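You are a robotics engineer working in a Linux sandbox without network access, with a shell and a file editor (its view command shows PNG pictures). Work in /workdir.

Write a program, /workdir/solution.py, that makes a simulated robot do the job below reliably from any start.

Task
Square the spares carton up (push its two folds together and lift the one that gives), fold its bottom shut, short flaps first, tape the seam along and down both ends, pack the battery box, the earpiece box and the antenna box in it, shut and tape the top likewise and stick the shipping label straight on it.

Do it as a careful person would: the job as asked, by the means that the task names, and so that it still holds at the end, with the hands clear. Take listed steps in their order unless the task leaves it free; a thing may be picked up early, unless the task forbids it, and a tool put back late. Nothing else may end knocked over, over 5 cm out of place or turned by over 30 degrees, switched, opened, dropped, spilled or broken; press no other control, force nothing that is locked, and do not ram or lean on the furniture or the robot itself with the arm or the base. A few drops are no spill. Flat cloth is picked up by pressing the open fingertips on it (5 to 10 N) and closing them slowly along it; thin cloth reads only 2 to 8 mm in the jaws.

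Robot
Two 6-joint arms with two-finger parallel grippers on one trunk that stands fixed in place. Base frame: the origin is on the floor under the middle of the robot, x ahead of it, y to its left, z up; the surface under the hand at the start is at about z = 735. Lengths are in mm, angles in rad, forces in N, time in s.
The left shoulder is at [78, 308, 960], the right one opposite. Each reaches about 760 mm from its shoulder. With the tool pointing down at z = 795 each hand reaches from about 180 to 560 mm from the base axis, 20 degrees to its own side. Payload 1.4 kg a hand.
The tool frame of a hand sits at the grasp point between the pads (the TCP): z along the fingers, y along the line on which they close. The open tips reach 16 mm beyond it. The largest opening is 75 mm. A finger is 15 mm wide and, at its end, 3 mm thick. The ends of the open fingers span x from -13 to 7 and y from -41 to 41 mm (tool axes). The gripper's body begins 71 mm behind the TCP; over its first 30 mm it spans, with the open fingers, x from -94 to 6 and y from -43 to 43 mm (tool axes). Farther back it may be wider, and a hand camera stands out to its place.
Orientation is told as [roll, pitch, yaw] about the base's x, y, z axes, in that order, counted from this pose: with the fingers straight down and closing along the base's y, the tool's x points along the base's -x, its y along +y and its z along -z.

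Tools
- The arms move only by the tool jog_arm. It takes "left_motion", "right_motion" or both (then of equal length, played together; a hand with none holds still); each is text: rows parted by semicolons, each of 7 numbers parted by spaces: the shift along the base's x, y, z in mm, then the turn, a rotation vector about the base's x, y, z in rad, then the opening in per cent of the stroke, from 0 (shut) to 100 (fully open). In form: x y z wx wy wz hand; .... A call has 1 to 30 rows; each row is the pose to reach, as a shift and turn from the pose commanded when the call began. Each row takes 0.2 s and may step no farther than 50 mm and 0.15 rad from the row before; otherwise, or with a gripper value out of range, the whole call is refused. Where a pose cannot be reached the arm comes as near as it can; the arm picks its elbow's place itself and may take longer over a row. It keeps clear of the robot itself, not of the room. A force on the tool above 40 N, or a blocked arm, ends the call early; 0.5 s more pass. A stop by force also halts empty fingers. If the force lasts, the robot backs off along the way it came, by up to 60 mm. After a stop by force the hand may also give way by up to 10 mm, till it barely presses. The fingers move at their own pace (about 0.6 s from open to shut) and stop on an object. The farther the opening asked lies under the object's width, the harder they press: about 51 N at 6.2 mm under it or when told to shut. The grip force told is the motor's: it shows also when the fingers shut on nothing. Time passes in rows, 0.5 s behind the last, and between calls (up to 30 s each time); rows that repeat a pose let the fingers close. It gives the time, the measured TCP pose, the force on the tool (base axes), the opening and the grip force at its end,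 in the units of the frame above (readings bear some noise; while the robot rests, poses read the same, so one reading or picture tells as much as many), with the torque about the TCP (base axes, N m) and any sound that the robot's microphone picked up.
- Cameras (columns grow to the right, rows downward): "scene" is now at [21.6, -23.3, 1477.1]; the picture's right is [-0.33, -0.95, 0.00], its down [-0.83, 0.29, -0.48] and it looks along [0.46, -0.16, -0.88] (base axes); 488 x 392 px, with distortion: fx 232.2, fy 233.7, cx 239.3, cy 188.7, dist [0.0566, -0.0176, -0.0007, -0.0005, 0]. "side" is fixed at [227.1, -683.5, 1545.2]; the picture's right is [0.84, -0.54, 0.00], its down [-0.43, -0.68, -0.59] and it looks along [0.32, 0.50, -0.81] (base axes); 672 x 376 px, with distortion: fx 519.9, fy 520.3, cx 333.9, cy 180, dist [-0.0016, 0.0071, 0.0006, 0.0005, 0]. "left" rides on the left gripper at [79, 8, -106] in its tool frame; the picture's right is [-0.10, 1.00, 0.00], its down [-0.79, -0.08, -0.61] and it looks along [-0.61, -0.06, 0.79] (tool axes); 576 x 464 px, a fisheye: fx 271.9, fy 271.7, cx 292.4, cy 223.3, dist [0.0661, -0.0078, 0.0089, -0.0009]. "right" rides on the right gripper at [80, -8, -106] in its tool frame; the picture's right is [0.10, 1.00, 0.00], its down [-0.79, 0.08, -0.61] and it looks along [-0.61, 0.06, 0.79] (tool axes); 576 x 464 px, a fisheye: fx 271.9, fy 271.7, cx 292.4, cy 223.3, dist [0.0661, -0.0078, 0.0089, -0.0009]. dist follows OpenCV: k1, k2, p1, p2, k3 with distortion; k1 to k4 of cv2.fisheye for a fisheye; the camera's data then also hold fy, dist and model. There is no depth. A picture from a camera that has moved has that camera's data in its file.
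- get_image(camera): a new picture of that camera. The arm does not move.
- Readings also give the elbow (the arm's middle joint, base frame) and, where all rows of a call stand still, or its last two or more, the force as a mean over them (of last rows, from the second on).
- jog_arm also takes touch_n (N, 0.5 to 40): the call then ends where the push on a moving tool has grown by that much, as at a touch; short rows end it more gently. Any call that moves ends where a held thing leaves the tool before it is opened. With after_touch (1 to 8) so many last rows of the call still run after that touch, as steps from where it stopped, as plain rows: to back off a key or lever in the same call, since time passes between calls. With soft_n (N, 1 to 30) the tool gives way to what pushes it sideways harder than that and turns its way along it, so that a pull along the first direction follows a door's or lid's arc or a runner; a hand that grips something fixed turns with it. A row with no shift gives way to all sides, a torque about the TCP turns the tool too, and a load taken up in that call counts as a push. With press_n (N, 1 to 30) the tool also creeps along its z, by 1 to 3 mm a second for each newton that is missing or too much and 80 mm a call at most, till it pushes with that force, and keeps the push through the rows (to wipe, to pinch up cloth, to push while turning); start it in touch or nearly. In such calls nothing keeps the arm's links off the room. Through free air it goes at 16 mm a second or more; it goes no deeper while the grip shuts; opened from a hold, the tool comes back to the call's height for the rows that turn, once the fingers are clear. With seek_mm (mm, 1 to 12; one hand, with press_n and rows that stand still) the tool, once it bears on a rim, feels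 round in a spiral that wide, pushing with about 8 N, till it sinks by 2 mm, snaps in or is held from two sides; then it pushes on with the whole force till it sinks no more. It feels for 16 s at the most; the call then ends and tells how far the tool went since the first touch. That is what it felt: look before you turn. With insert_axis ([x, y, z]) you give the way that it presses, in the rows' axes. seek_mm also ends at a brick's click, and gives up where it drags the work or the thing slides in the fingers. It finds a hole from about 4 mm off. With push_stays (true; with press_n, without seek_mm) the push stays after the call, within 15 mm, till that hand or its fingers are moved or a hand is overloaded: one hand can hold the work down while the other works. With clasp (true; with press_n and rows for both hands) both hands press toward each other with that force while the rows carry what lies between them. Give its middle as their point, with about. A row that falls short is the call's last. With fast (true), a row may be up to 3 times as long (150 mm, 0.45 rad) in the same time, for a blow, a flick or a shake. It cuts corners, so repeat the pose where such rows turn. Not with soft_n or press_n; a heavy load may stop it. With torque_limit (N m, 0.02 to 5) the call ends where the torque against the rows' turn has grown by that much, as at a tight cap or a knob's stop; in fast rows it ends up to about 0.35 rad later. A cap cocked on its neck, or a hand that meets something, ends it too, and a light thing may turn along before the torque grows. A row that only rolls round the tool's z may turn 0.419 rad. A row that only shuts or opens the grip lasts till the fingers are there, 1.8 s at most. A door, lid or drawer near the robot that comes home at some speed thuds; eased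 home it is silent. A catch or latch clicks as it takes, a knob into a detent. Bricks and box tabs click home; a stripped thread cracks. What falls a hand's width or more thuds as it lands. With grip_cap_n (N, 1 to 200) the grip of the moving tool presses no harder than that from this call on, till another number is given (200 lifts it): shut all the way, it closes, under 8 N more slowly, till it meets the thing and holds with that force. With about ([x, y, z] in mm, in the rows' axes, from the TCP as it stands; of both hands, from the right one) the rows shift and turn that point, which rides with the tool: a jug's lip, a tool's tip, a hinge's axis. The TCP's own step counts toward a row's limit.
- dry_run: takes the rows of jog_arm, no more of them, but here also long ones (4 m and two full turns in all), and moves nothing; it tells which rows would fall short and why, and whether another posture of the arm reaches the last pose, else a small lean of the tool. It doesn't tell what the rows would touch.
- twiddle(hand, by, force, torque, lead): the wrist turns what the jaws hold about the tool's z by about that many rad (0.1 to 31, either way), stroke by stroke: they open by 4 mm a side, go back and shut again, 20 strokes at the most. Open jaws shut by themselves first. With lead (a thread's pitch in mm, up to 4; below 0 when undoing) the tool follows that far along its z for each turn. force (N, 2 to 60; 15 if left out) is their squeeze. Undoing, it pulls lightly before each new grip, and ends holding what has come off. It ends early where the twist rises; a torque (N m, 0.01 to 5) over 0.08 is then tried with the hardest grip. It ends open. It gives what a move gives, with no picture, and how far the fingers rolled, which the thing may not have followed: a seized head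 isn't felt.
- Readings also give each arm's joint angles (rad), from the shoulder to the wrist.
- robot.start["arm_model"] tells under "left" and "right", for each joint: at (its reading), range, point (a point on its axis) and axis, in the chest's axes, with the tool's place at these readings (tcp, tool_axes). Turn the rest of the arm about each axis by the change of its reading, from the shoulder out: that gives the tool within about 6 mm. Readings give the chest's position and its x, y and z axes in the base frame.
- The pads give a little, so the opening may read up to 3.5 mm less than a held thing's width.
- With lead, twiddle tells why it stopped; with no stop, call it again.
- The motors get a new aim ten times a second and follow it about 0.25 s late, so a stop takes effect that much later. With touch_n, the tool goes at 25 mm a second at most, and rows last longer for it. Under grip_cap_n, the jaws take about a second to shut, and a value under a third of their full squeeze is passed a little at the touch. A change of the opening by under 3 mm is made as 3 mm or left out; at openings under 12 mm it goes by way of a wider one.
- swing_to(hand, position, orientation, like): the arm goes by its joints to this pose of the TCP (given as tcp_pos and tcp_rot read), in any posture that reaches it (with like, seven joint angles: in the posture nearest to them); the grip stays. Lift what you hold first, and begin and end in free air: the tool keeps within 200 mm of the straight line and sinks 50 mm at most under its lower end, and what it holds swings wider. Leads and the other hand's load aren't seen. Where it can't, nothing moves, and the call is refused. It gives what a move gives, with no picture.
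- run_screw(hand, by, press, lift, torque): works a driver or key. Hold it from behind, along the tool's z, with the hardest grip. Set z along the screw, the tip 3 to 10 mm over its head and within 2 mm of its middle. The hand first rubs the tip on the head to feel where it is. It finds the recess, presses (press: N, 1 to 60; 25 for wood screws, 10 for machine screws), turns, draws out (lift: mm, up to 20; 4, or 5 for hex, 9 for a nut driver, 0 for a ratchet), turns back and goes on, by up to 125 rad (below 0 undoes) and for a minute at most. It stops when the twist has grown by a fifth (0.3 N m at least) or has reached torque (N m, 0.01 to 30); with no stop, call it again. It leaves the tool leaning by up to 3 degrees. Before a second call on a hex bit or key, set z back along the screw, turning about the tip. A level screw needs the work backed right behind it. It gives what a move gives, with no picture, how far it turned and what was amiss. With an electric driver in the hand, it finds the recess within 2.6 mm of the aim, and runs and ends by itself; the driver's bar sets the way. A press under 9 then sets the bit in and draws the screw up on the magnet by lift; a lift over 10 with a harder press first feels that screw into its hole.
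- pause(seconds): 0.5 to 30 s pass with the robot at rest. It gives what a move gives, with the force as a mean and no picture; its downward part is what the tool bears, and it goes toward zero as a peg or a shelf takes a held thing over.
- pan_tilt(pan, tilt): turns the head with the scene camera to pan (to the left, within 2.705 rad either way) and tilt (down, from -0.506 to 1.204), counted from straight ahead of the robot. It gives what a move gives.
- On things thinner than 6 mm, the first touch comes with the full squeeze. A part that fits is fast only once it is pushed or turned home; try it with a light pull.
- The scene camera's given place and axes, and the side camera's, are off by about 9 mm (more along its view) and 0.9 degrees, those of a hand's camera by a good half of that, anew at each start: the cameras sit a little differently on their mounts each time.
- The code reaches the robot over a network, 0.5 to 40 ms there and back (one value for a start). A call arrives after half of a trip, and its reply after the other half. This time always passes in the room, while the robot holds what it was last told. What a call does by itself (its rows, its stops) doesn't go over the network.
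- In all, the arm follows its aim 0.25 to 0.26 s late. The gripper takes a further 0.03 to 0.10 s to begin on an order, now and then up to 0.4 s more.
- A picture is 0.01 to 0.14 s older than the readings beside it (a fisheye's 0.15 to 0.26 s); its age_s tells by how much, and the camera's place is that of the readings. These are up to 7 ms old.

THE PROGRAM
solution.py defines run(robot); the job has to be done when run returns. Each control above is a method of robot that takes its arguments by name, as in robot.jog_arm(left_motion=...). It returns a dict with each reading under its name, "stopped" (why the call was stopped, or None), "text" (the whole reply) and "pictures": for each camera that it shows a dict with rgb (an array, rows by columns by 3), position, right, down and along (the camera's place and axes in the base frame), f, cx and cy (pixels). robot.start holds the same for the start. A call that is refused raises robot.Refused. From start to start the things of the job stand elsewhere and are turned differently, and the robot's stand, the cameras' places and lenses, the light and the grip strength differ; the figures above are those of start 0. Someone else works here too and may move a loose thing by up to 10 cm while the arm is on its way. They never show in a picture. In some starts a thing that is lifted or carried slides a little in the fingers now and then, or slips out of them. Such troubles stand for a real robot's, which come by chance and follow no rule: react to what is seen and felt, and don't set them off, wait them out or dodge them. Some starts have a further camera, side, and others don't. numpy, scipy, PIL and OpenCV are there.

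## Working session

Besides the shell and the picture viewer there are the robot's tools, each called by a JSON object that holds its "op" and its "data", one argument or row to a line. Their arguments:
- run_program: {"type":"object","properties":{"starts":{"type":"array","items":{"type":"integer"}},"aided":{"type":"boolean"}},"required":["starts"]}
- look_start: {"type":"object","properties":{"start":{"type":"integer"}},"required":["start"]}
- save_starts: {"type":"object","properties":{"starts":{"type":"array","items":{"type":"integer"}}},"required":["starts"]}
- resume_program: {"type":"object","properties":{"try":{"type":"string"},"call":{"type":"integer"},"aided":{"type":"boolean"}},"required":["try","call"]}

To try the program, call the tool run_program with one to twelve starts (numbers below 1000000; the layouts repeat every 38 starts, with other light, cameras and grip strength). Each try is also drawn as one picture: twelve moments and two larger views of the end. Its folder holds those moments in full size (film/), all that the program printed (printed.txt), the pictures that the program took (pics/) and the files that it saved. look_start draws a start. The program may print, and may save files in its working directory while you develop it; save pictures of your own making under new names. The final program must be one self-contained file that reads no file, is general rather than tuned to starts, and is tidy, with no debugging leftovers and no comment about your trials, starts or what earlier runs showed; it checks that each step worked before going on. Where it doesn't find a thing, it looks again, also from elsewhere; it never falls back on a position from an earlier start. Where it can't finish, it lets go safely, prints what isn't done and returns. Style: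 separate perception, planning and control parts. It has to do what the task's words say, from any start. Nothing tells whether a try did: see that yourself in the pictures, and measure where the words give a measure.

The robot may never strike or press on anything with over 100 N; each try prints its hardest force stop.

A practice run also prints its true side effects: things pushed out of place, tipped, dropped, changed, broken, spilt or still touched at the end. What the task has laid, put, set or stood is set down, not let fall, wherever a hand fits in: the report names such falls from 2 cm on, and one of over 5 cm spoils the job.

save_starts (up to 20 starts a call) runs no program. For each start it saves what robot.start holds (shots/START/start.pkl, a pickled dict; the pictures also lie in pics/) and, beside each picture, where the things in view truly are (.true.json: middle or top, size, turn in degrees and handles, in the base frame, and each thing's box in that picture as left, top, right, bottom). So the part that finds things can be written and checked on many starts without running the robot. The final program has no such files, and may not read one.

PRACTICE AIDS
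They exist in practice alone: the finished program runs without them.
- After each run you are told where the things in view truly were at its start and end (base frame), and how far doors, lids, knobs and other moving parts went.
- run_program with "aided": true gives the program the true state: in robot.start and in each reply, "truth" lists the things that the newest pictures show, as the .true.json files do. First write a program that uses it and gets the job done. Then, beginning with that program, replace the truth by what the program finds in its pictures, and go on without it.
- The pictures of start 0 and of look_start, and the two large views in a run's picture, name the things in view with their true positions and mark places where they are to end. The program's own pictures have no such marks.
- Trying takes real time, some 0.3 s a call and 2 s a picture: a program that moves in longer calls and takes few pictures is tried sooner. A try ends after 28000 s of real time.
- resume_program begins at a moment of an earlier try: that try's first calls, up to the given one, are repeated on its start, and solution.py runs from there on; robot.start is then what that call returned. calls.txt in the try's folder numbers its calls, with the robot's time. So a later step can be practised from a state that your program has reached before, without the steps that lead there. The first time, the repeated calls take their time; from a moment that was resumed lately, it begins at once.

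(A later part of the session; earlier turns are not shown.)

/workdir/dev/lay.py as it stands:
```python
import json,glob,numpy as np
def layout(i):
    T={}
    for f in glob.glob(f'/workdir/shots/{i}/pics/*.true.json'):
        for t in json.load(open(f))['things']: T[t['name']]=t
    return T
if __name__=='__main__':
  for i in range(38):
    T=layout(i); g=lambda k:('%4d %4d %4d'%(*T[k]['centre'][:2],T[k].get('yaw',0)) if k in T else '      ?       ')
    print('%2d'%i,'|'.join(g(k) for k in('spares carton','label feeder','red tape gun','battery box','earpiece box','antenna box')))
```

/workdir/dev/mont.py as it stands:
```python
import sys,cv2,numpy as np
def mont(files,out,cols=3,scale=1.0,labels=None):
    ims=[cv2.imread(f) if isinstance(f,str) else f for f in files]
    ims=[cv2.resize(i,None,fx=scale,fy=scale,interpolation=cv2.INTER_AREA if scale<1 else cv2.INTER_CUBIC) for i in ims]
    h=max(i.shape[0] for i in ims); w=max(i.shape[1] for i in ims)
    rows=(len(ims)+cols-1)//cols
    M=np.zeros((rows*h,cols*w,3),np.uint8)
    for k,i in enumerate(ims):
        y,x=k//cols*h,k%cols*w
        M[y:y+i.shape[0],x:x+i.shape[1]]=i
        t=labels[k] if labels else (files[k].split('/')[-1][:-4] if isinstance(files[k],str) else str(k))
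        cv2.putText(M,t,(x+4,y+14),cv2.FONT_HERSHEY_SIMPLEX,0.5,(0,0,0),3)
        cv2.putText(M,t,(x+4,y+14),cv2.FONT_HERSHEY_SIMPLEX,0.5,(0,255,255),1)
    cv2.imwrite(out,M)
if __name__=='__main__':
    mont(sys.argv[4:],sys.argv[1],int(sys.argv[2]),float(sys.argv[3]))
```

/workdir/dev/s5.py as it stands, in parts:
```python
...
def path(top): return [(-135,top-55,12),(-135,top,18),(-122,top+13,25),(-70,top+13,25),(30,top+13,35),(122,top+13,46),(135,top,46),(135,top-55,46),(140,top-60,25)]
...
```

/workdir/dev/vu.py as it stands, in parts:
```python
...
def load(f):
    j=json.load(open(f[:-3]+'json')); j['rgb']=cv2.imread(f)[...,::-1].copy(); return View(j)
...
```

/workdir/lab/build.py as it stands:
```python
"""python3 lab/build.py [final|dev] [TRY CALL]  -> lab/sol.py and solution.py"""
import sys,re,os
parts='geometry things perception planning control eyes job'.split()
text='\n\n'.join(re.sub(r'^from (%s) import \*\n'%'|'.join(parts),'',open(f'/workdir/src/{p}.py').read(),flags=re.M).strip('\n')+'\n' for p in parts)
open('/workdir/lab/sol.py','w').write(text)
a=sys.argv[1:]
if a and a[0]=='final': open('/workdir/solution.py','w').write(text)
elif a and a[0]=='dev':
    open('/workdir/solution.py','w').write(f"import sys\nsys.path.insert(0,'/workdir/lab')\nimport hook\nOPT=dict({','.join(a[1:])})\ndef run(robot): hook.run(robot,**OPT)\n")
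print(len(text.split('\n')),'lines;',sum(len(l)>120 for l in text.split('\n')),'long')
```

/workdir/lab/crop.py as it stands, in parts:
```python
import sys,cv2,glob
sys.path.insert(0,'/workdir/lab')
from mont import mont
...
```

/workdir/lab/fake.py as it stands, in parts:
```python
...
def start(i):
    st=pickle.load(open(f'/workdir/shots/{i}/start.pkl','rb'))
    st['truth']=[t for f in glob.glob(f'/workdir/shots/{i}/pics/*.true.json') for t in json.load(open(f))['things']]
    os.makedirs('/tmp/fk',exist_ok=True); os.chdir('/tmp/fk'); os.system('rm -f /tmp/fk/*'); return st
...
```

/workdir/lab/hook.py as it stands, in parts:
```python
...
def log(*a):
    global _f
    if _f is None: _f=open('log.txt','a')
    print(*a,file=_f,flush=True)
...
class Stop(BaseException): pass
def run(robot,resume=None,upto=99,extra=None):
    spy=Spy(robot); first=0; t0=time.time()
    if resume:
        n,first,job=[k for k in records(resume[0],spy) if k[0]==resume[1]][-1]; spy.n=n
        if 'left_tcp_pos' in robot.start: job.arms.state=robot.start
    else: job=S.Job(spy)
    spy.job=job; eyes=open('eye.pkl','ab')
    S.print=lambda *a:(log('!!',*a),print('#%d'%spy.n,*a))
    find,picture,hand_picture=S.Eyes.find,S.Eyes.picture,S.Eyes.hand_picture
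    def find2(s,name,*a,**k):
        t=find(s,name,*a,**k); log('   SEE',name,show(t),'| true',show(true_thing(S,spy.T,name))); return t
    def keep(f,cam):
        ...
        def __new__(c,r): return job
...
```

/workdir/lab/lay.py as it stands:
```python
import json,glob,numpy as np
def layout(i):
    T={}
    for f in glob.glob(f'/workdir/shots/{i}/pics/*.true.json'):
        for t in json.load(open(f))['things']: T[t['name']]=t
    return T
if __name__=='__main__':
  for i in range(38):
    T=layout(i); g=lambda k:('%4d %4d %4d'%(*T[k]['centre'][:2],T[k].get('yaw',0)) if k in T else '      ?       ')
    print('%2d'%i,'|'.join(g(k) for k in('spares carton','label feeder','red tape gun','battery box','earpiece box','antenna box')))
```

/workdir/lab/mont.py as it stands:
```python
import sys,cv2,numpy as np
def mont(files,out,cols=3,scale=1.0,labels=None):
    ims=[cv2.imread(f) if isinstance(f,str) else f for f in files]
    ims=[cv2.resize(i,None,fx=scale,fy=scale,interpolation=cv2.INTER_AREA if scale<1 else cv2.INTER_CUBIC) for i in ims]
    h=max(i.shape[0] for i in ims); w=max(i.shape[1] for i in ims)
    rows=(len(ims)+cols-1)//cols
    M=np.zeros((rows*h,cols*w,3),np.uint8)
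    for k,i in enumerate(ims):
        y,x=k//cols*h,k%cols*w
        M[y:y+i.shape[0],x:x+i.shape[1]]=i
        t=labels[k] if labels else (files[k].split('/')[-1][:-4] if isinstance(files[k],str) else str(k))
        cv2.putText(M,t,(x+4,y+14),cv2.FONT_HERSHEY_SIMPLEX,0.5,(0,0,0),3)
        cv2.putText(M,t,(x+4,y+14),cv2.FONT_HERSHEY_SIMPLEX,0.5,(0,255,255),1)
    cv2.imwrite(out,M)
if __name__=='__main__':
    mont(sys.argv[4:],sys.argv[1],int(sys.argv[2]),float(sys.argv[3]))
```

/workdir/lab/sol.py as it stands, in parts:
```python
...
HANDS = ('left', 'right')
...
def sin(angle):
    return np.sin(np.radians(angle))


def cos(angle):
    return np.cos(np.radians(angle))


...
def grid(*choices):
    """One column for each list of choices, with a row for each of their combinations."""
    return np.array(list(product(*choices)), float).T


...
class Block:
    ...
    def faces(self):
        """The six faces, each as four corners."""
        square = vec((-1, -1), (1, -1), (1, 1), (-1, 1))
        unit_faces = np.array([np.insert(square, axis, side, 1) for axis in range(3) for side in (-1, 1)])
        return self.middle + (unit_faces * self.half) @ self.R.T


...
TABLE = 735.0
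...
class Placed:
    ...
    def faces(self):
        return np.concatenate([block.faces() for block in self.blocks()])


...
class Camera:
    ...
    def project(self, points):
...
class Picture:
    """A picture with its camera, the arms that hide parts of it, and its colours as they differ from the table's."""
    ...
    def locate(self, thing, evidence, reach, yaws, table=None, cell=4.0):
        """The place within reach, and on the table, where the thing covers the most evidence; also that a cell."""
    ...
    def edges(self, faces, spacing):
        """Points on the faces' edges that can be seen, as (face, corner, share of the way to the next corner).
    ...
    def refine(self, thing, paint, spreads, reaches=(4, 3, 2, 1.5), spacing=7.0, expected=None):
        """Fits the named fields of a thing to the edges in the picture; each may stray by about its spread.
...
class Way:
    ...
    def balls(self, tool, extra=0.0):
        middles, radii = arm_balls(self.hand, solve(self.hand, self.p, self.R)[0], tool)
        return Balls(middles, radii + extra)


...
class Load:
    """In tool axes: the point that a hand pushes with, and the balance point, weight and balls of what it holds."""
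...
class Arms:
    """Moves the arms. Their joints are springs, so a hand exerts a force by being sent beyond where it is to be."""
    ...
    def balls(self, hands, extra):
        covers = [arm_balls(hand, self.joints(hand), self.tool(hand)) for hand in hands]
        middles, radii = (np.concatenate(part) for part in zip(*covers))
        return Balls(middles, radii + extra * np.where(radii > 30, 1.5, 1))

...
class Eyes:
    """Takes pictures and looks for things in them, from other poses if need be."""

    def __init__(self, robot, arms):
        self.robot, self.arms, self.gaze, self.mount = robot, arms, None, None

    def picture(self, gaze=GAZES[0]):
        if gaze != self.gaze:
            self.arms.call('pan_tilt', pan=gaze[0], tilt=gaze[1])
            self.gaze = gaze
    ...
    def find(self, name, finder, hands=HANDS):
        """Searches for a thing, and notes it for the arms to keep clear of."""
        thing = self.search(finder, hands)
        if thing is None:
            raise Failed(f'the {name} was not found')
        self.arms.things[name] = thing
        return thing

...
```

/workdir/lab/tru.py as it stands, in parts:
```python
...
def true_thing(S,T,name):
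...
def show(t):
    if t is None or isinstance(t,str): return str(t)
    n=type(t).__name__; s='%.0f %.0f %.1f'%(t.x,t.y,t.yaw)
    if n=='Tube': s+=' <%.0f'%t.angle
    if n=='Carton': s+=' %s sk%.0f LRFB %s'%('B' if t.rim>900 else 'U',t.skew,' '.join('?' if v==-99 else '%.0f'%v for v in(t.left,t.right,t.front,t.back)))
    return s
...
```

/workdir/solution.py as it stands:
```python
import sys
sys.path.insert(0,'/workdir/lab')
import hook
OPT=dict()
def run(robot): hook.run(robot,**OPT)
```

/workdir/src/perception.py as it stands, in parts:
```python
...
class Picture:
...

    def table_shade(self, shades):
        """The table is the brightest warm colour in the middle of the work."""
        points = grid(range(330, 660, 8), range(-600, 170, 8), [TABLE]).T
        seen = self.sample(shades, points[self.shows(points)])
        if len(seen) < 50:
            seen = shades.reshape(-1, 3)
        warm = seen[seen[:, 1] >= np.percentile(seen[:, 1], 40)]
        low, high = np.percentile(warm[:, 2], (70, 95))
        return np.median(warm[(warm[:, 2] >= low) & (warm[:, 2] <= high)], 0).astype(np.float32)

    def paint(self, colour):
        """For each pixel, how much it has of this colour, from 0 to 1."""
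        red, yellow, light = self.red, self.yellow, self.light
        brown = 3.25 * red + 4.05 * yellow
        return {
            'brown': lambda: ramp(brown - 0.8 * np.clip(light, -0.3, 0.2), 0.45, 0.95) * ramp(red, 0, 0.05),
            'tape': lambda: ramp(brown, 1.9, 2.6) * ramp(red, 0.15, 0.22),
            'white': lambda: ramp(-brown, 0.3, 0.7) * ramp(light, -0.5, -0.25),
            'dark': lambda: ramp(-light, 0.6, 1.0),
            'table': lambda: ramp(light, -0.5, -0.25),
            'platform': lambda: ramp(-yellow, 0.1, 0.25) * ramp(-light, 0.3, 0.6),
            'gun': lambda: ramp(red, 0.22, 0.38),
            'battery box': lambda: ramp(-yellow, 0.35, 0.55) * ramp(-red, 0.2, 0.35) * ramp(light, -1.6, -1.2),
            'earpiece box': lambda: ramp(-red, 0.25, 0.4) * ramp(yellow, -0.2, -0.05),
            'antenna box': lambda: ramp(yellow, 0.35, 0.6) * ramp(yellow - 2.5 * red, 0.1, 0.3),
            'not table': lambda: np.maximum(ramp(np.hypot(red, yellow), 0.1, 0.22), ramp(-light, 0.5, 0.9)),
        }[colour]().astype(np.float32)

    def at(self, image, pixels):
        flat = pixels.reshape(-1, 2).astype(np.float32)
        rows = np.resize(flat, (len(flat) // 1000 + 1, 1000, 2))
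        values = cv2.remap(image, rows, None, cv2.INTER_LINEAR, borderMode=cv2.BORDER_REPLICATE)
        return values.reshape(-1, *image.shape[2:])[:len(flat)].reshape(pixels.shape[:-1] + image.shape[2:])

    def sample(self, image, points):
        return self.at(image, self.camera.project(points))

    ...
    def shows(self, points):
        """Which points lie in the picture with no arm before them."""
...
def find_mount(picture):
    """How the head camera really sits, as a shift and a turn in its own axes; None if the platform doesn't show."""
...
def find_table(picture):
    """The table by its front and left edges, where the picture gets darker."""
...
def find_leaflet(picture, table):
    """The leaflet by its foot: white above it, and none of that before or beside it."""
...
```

```bash
cd /workdir/lab; cat > vv.py <<'E'
"""viewing runs"""
import sys,glob,json,pickle,os,io
sys.path.insert(0,'/workdir/lab')
import sol as S
from sol import *
from tru import *
from mont import mont
np.set_printoptions(precision=1,suppress=True,linewidth=200)
def rundir(r): return glob.glob('/workdir/runs/%03d_*'%int(r))[0]
def stream(f):
    f=open(f,'rb')
    while True:
        try: yield pickle.load(f)
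        except EOFError: return
def eyes(r):
    d=rundir(r); out={}
    if os.path.exists(d+'/eye.pkl'):
        for e in stream(d+'/eye.pkl'): e['dir']=d; e['id']='%d:%d'%(int(r),e['n']); out[e['n']]=e
    return out
def data_of(e):
    f='%s/pics/%03d_%s.'%(e['dir'],e['n'],e['cam']); j=json.load(open(f+'json')); j['rgb']=cv2.imread(f+'png')[...,::-1].copy(); return j
def pic(e,mount='own'): return Picture(data_of(e),e['arms'],e['mount'] if isinstance(mount,str) else mount)
def tr(e,name): return true_thing(S,e['truth'],name)
def draw(P,things=(),scale=2,box=None,points=(),paint=None):
    im=P.rgb.astype(np.uint8)[...,::-1] if paint is None else np.dstack([(255*np.clip(paint,0,1)).astype(np.uint8)]*3)
    im=cv2.resize(im,None,fx=scale,fy=scale,interpolation=cv2.INTER_CUBIC)
    dot=lambda p,c,r=4:cv2.circle(im,tuple((((p+.5)*scale-.5)*4).round().astype(int).tolist()),r,c,-1,cv2.LINE_AA,2)
    for t in things:
        if t is None or isinstance(t,str): continue
        F=t.faces(); (f,c,s),ac,ol=P.edges(F,7.); px=P.camera.project(F[f,c]*(1-s)+F[f,(c+1)%4]*s)
        for p,o in zip(px,ol): dot(p,(0,255,0) if o else (255,255,0))
    for p in points: dot(P.camera.project(np.array(p)),(255,0,255),6)
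    if box is not None:
        if len(box)==2:
            c=P.camera.project(np.array(box[0])); r=box[1]; box=(c[0]-r,c[1]-r,c[0]+r,c[1]+r)
        x0,y0,x1,y1=[int(max(v,0)*scale) for v in box]; im=im[y0:y1,x0:x1]
    return im
def shot(i,cam='scene'):
    st=pickle.load(open(f'/workdir/shots/{i}/start.pkl','rb')); return st['pictures'][cam],st
if __name__=='__main__':
    E=eyes(sys.argv[1]); ns=[int(x) for x in sys.argv[4:]]
    mont([draw(pic(E[n]),[t for k,t in E[n]['things'].items()],float(sys.argv[3])) for n in ns],'/tmp/v.png',int(sys.argv[2]),1,['%d %s'%(n,E[n]['who']) for n in ns])
E
cd /workdir; head -40 runs/077*/log.txt | cut -c1-150; ls runs/077*/pics | head -20 | tr '\n' ' '
```

```text
== 0 look the table over @0 t0 cpu0 real0
#1 t3 survey  R[ 299 -541 1000] F[ 3 -4  3] w75.0   | 450 -95 -90.0 <2
#2 t3 survey swing_to R[ 300 -541 1000] F[ 1 -1  0] w75.0   
#3 t5 survey  L[ 330  382 1002] F[ 0 -1 -1] w75.0   
#4 t5 survey swing_to L[ 330  381 1000] F[1 1 2] w75.0   
#6 survey pic scene
#8 survey pic scene
#10 survey pic scene
#11 survey pic scene
   SEE table 253 317 -0.0 | true None
#12 survey pic scene
#13 see_feeder<survey pic scene
   SEE feeder 599 150 -0.2 | true 600 150 0.0
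#14 see_gun<survey pic scene
#16 see_gun<survey pic scene
#18 see_gun<survey pic scene
#19 t16 see_gun<survey  R[ 129 -639 1003] F[ 1 -3  1] w75.0   | 450 -95 -90.0 <-1
#20 t17 see_gun<survey  L[199 560 997] F[ 0 -1  0] w75.0   
#22 see_gun<survey pic scene
#24 see_gun<survey pic scene
#26 see_gun<survey pic scene
!! Trouble: the gun was not found.
#27 t23 let_go  L[199 560 997] F[-1 -1 -1] w75.0   
#28 t24 let_go  R[ 129 -640 1003] F[0 0 1] w75.0   
== 0 look the table over @28 t24 cpu2 real22
#29 t26 survey  R[ 300 -538 1000] F[ 0 -1 -1] w75.0   | 450 -95 -90.0 <2
#30 t28 survey  L[ 332  379 1000] F[3 2 2] w75.0   
#31 survey pic scene
#33 survey pic scene
#35 survey pic scene
#36 survey pic scene
   SEE table 253 309 -0.1 | true None
#37 survey pic scene
#38 see_feeder<survey pic scene
   SEE feeder 597 143 0.0 | true 600 150 0.0
#39 see_gun<survey pic scene
#41 see_gun<survey pic scene
#43 see_gun<survey pic scene
#44 t37 see_gun<survey  R[ 130 -640  999] F[ 0  5 -2] w75.0   | 450 -95 -90.0 <-1
#45 t38 see_gun<survey  L[ 201  562 1000] F[1 0 0] w75.0   
000_left.json 000_left.png 000_right.json 000_right.png 000_scene.json 000_scene.png 000_side.json 000_side.png 007_scene.json 007_scene.png 009_scene.json 009_scene.png 011_scene.json 011_scene.png 012_scene.json 012_scene.png 013_scene.json 013_scene.png 014_scene.json 014_scene.png 
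```

```bash
cd /workdir; head -8 runs/077*/calls.txt; python3 - <<'E'
s=open('lab/vv.py').read()
s=s.replace("""        for e in stream(d+'/eye.pkl'): e['dir']=d; e['id']='%d:%d'%(int(r),e['n']); out[e['n']]=e""","""        fs=sorted((f for f in glob.glob(d+'/pics/*.png') if '/000_' not in f),key=lambda f:int(f.split('/')[-1].split('_')[0]))
        L=list(stream(d+'/eye.pkl'))
        for e,f in zip(L[::-1],fs[::-1]): e['file']=f[:-3]; e['id']='%d:%d'%(int(r),e['n']); out[e['n']]=e
        out=dict(sorted(out.items()))""").replace("f='%s/pics/%03d_%s.'%(e['dir'],e['n'],e['cam']); j=","f=e['file']; j=")
open('lab/vv.py','w').write(s)
E
python3 lab/vv.py 77 3 1.2 14 16 18 22 24 26
```

```text
1 2.6 s jog_arm
2 3.3 s swing_to
3 4.7 s jog_arm
4 5.4 s swing_to
5 6.6 s pan_tilt
6 6.7 s get_image
7 8.2 s pan_tilt
8 8.2 s get_image
```

View /tmp/v.png

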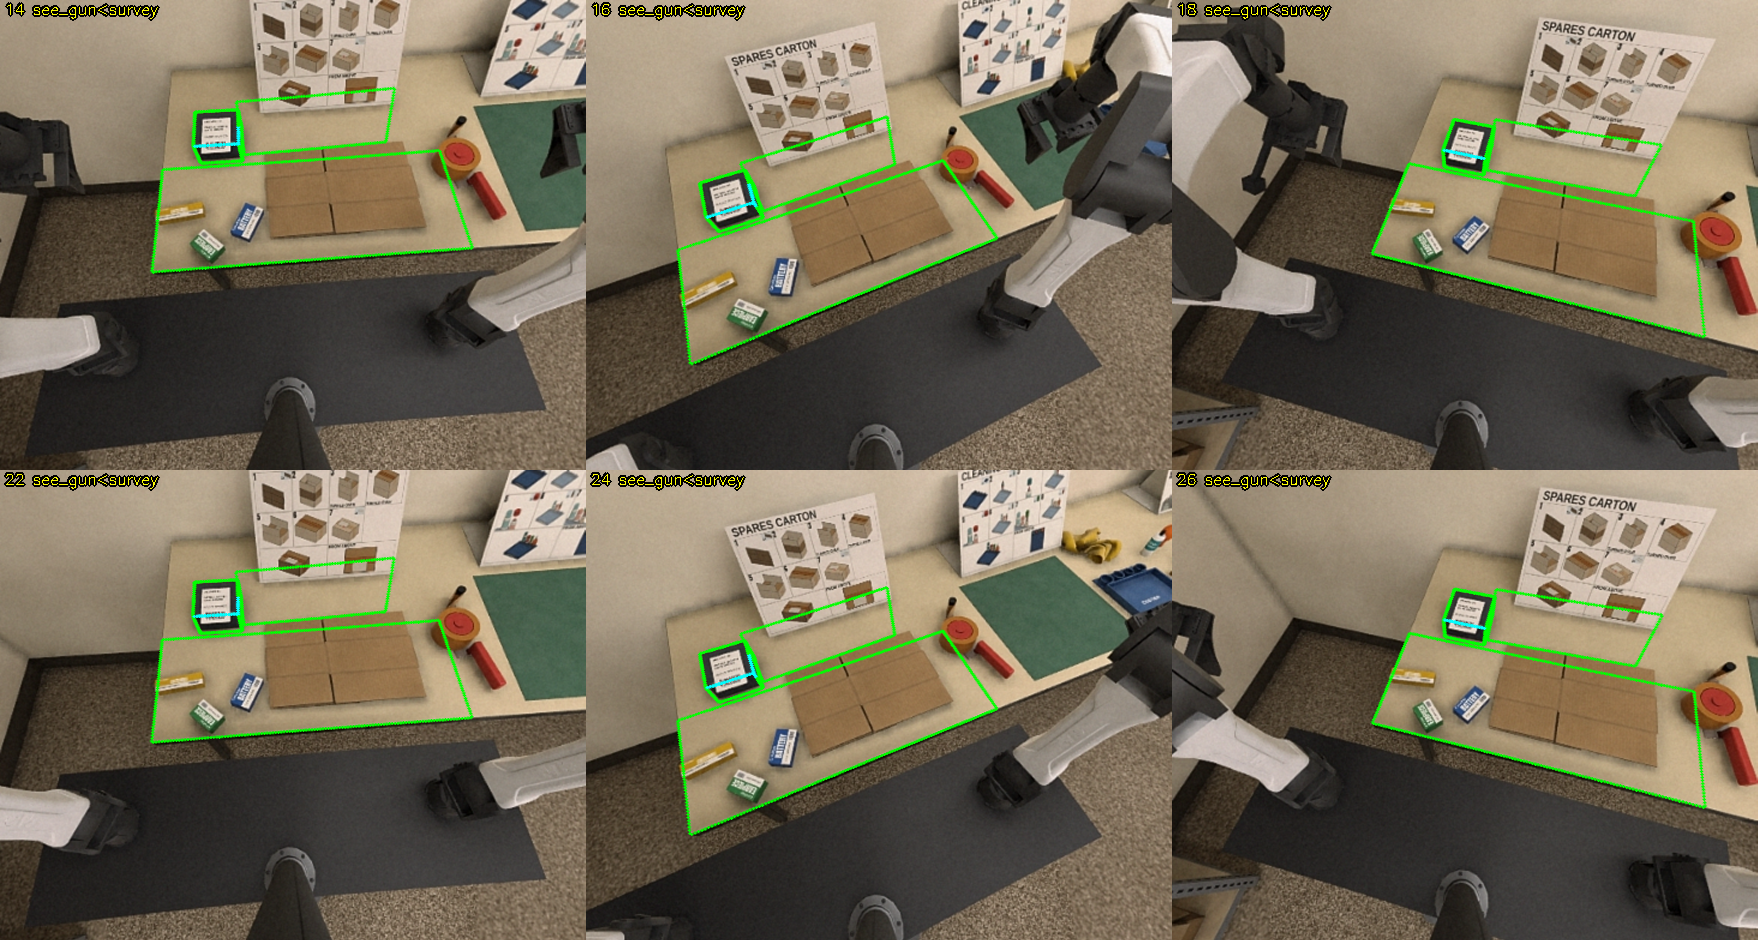

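```bash
cd /workdir/lab; cat > /tmp/a.py <<'E'
import sys; sys.path.insert(0,'/workdir/lab')
from vv import *
E=eyes(77); e=E[14]; P=pic(e); tb=e['things']['table']
print(e['truth'].get('leaflet'),e['truth'].get('red tape gun'))
paint=P.paint('gun'); g,c=P.locate(Gun(tb.x+210,tb.y-820,0),paint-.5,200,range(-48,97,8),tb); print(g,c); r=P.refine(g,paint,dict(x=10,y=10,yaw=8),spacing=5.); print(r)
mont([draw(P,[r[0]],4,(300,60,488,220)),draw(P,[],4,(300,60,488,220),paint=paint),draw(P,[],2,(120,0,488,220),paint=P.paint('white')),draw(P,[],2,(120,0,488,220),paint=P.paint('tape'))],'/tmp/v.png',2)
E
python3 /tmp/a.py
```

```text
None {'name': 'red tape gun', 'centre': [464.0, -516.0, 764.0], 'size': [307.0, 125.0, 58.0], 'yaw': 10.0, 'tilt': 0, 'foot_top_z': [735.0, 793.0], 'handles': [[375.0, -549.0, 764.0]]}
Gun(x=np.float64(470.75018574081355), y=np.float64(-514.8658027407521), yaw=8) 0.04397917755332075
(Gun(x=467.0283563873218, y=-513.3986020234937, yaw=10.855817121686059), np.int64(345), np.float64(0.2028985507246377))
```

View /tmp/v.png

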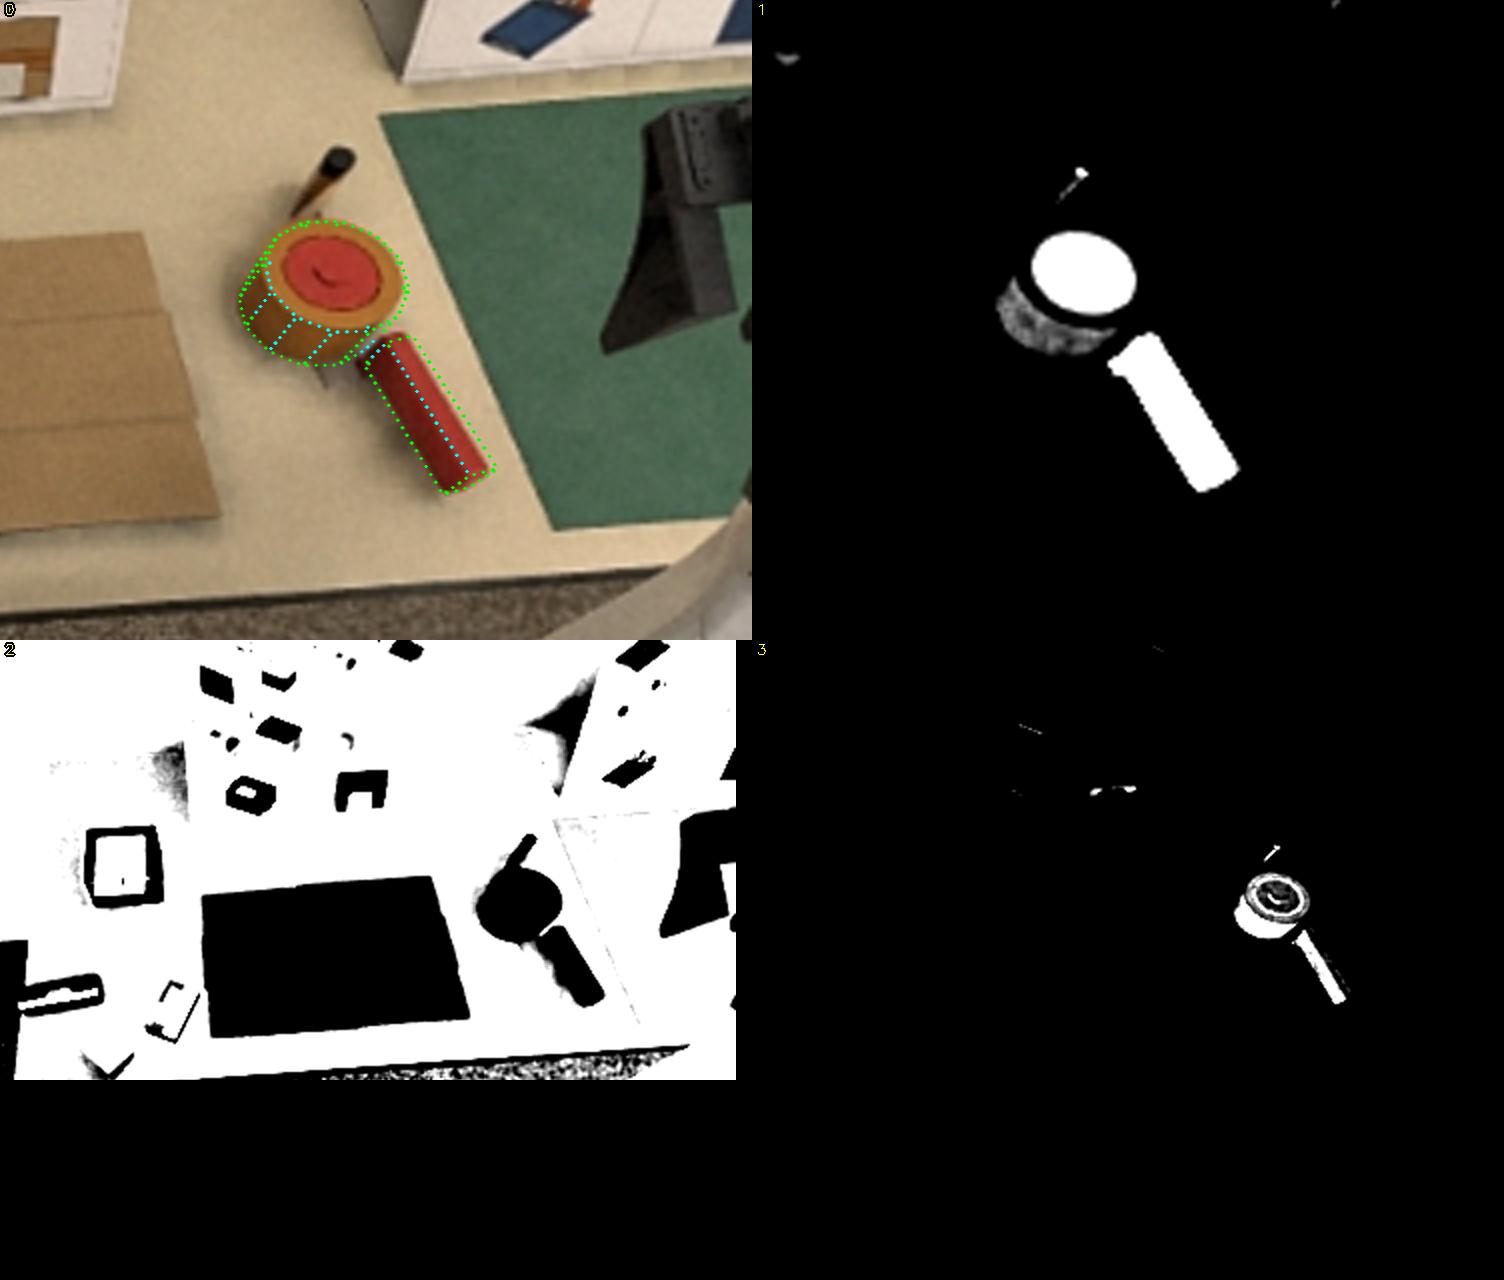

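```bash
cd /workdir; python3 - <<'E'
s=open('src/perception.py').read()
a=s.index("    def table_shade"); b=s.index("    def paint")
s=s[:a]+'''    def table_shade(self, shades):
        """The table is the warmer one of the bright colours in the middle of the work."""
        points = grid(range(330, 660, 8), range(-640, 170, 8), [TABLE]).T
        seen = self.sample(shades, points[self.shows(points)])
        if len(seen) < 50:
            seen = shades.reshape(-1, 3)
        bright = seen[seen[:, 2] >= np.percentile(seen[:, 2], 92) - 0.15]
        return np.median(bright[bright[:, 1] >= np.percentile(bright[:, 1], 35)], 0).astype(np.float32)

'''+s[b:]
open('src/perception.py','w').write(s)
E
python3 lab/build.py; cat >> lab/vv.py <<'E'
def arms_of(st):
    A=Arms.__new__(Arms); A.state=st; A.loads=dict.fromkeys(HANDS,Load()); return A.balls(HANDS,13)
E
cat > /tmp/a.py <<'E'
import sys; sys.path.insert(0,'/workdir/lab')
from vv import *
from lay import layout
def vals(P,pts):
    pts=np.array(pts); return np.array([np.median(P.sample(x,pts)) for x in(P.red,P.yellow,P.light)])*100
def report(tag,P,T,tb):
    g=true_thing(S,T,'gun'); lf=true_thing(S,T,'leaflet'); c=true_thing(S,T,'carton'); o=[tag]
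    if g and P.shows(g.at(31,7)[None])[0]:
        o+=['hub',vals(P,[g.at(31,20,24)]).round(),'roll',vals(P,[g.at(31+47*cos(a),7.5+47*sin(a),24) for a in range(0,360,30)]).round(),'handle',vals(P,[g.at(-93,-17,16)]).round()]
    if c: o+=['carton',vals(P,[c.at(a,0,10) for a in range(-100,250,30)]).round()]
    if lf: o+=['leaf',vals(P,[lf.at(6,a,12) for a in range(-150,150,30)]).round()]
    L=find_leaflet(P,tb); o+=['found',show(L),'true',show(lf)]
    print(*o)
e=eyes(77)[14]; report('77',pic(e),e['truth'],e['things']['table'])
for i in range(0,58,3):
    data,st=shot(i); A=arms_of(st); P=Picture(data,A,find_mount(Picture(data,A))); tb=find_table(P)
    if tb: report(i,P,layout(i),tb)
E
python3 /tmp/a.py
```

```text
2240 lines; 24 long
77 hub [ 116.    2. -142.] roll [ 31.  51. -40.] handle [ 84.  -1. -95.] carton [ 13.  16. -38.] found 740 -179 0.0 true None
0 found 765 -258 -3.3 true None
3 carton [ 10.   4. -89.] found 829 -89 11.5 true None
6 carton [ 13.  14. -34.] found 705 -217 1.1 true None
9 hub [ 108.   -1. -127.] roll [ 31.  46. -40.] handle [ 81.  -2. -86.] carton [ 14.  18. -50.] found 684 -51 14.8 true None
12 carton [ 12.  17. -39.] found 650 -164 11.2 true None
15 carton [  -1.   -6. -137.] found 693 -118 -11.8 true None
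18 carton [ 12.  14. -28.] found 725 -255 3.5 true None
21 hub [ 105.   -2. -105.] roll [ 33.  43. -26.] handle [  -7.  -10. -135.] carton [ 12.  14. -27.] leaf [ -4. -15.  12.] found 656 -90 6.4 true 660 -222 3.0
24 carton [ 13.  15. -38.] found 745 -280 -0.4 true None
27 carton [ 13.  17. -38.] found 695 -278 -0.3 true None
30 carton [ 13.  16. -34.] found 694 -244 -7.4 true None
33 carton [ 12.  16. -36.] found 790 -328 -0.1 true None
36 carton [ 14.  16. -39.] found 630 -166 6.4 true None
39 carton [  7.   5. -90.] found 694 -55 5.3 true None
42 carton [ 13.  16. -39.] found 610 10 19.3 true None
45 carton [ 13.  17. -49.] found 789 -226 0.2 true None
48 found 755 -219 -10.9 true None
51 hub [ 107.   -1. -119.] roll [ 35.  39. -43.] handle [ 64.   0. -65.] carton [ 13.  15. -30.] found 786 -277 -0.7 true None
54 carton [ 14.  17. -40.] found 707 -39 18.1 true None
57 carton [ 13.  19. -35.] found 649 -185 -4.6 true None
```

```bash
cd /workdir; sed -i "s/'gun': lambda: ramp(red, 0.22, 0.38)/'gun': lambda: ramp(red, 0.19, 0.27)/" src/perception.py
python3 - <<'E'
s=open('lab/hook.py').read()
s=s.replace("""        t=find(s,name,*a,**k); log(""","""        try: t=find(s,name,*a,**k)
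        except S.Failed:
            t=true_thing(S,spy.all,name)
            if not fallback or t is None or isinstance(t,str): raise
            if isinstance(t,S.Carton): t=S.replace(t,skew=0,**{f:getattr(s.arms.things[name],f,0) for f in S.SIDES if getattr(t,f)==-99})
            s.arms.things[name]=t; log('!! FALLBACK',name); print('#%d FALLBACK'%spy.n,name)
        log(""").replace("extra=None):","extra=None,fallback=True):")
open('lab/hook.py','w').write(s)
E
python3 lab/build.py dev
```

```text
2240 lines; 24 long
```

{"op": "run_program", "data": {
  "starts": [14],
  "aided": true
}}

```text
start 14: the program ran to its end; ended at 725 s after 282 calls; force stops 1, the hardest at 57 N; side effects: ship battery on the floor; picture: runs/078_start14/film.png
truly, at the start (base frame, mm): spares carton middle [450.0, -95.0, 737.0], turned -90.0 degrees; battery box middle [361.0, 78.0, 749.0], turned -26.0 degrees; spares carton inside top [405.0, -95.0, 823.0], turned -90.0 degrees; earpiece box middle [301.0, 179.0, 751.0], turned 46.0 degrees; antenna box middle [401.0, 253.0, 748.0], turned -83.0 degrees; shipping label middle [600.0, 150.0, 810.0], turned -90.0 degrees; spares carton front bottom flap middle [356.0, -95.0, 737.0], turned to 0.0 degrees (shut 90.0, open 0.0); spares carton left bottom flap middle [360.0, -60.0, 744.0], turned to 0.0 degrees (shut 90.0, open 0.0); spares carton back bottom flap middle [356.0, -265.0, 747.0], turned to 0.0 degrees (shut 90.0, open 0.0); spares carton left wall middle [450.0, -60.0, 744.0], turned to 2.0 degrees (shut 90.0, open 0.0); spares carton right bottom flap middle [360.0, -300.0, 740.0], turned to -0.0 degrees (shut 90.0, open 0.0); spares carton back wall middle [450.0, -265.0,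 747.0], turned to 178.0 degrees (shut 90.0, open 0.0); spares carton right wall middle [450.0, -300.0, 740.0], turned to 2.0 degrees (shut 90.0, open 0.0); label feeder middle [626.0, 150.0, 772.0], turned -90.0 degrees; spares carton left top flap middle [540.0, -60.0, 744.0], turned to 0.0 degrees (shut 90.0, open 0.0); spares carton front top flap middle [544.0, -95.0, 737.0], turned to 0.0 degrees (shut 90.0, open 0.0)
truly, at the end (base frame, mm): spares carton middle [373.0, -165.0, 871.0], turned -57.0 degrees; battery box middle [511.0, 221.0, 26.0], turned 175.0 degrees; spares carton inside top [446.0, -118.0, 916.0], turned -57.0 degrees; earpiece box middle [276.0, 270.0, 751.0], turned -17.0 degrees; antenna box middle [402.0, 254.0, 748.0], turned -82.0 degrees; shipping label middle [600.0, 150.0, 810.0], turned -90.0 degrees; red tape gun middle [418.0, -566.0, 764.0], turned 44.0 degrees; spares carton front bottom flap middle [372.0, -166.0, 965.0], turned to -1.2 degrees (shut 90.0, open 0.0); spares carton right bottom flap middle [505.0, -207.0, 958.0], turned to 24.5 degrees (shut 90.0, open 0.0); spares carton right wall middle [514.0, -222.0, 871.0], turned to 88.1 degrees (shut 90.0, open 0.0); spares carton left wall middle [381.0, -18.0, 871.0], turned to 88.1 degrees (shut 90.0, open 0.0); spares carton front top flap middle [374.0, -165.0, 778.0], turned to 0.7 degrees (shut 90.0, open 0.0); spares carton right top flap middle [514.0, -222.0, 782.0], turned to -0.0 degrees (shut 90.0, open 0.0); label feeder middle [626.0, 150.0, 772.0], turned -90.0 degrees; spares carton left bottom flap middle [403.0, -54.0, 923.0], turned to 83.2 degrees (shut 90.0, open 0.0)
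truly, parts that move: spares carton front bottom flap turns from 90 (shut) to 0 (open) degrees: 0 at the start, -1.5 to 0.2 on the way, -1.2 at the end; spares carton left bottom flap turns from 90 (shut) to 0 (open) degrees: 0 at the start, -0.2 to 138.6 on the way, 83.2 at the end; spares carton back bottom flap turns from 90 (shut) to 0 (open) degrees: 0 at the start, -9.1 to 1.7 on the way, 1 at the end; spares carton left wall turns from 90 (shut) to 0 (open) degrees: 2 at the start, 2 to 135 on the way, 88.1 at the end; spares carton right bottom flap turns from 90 (shut) to 0 (open) degrees: -0 at the start, -0 to 59.3 on the way, 24.5 at the end; spares carton back wall turns from 90 (shut) to 0 (open) degrees: 178 at the start, 45 to 178 on the way, 91.9 at the end; spares carton right wall turns from 90 (shut) to 0 (open) degrees: 2 at the start, 2 to 135 on the way, 88.1 at the end; spares carton left top flap turns from 90 (shut) to 0 (open) degrees: 0 at the start, 0 to 2.1 on the way, 0.9 at the end
#119 FALLBACK carton
#202 Trouble: a move ended early: stopped in row 4 (right hand): the force on the tool passed its limit at 57 N (the readings are from after the stop); the commanded pose is now the measured one.
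#281 Not done: fold the bottom shut; tape the bottom; turn the carton over; pack the boxes; fold the top shut; tape the top; stick the label on; put the tape gun back
```

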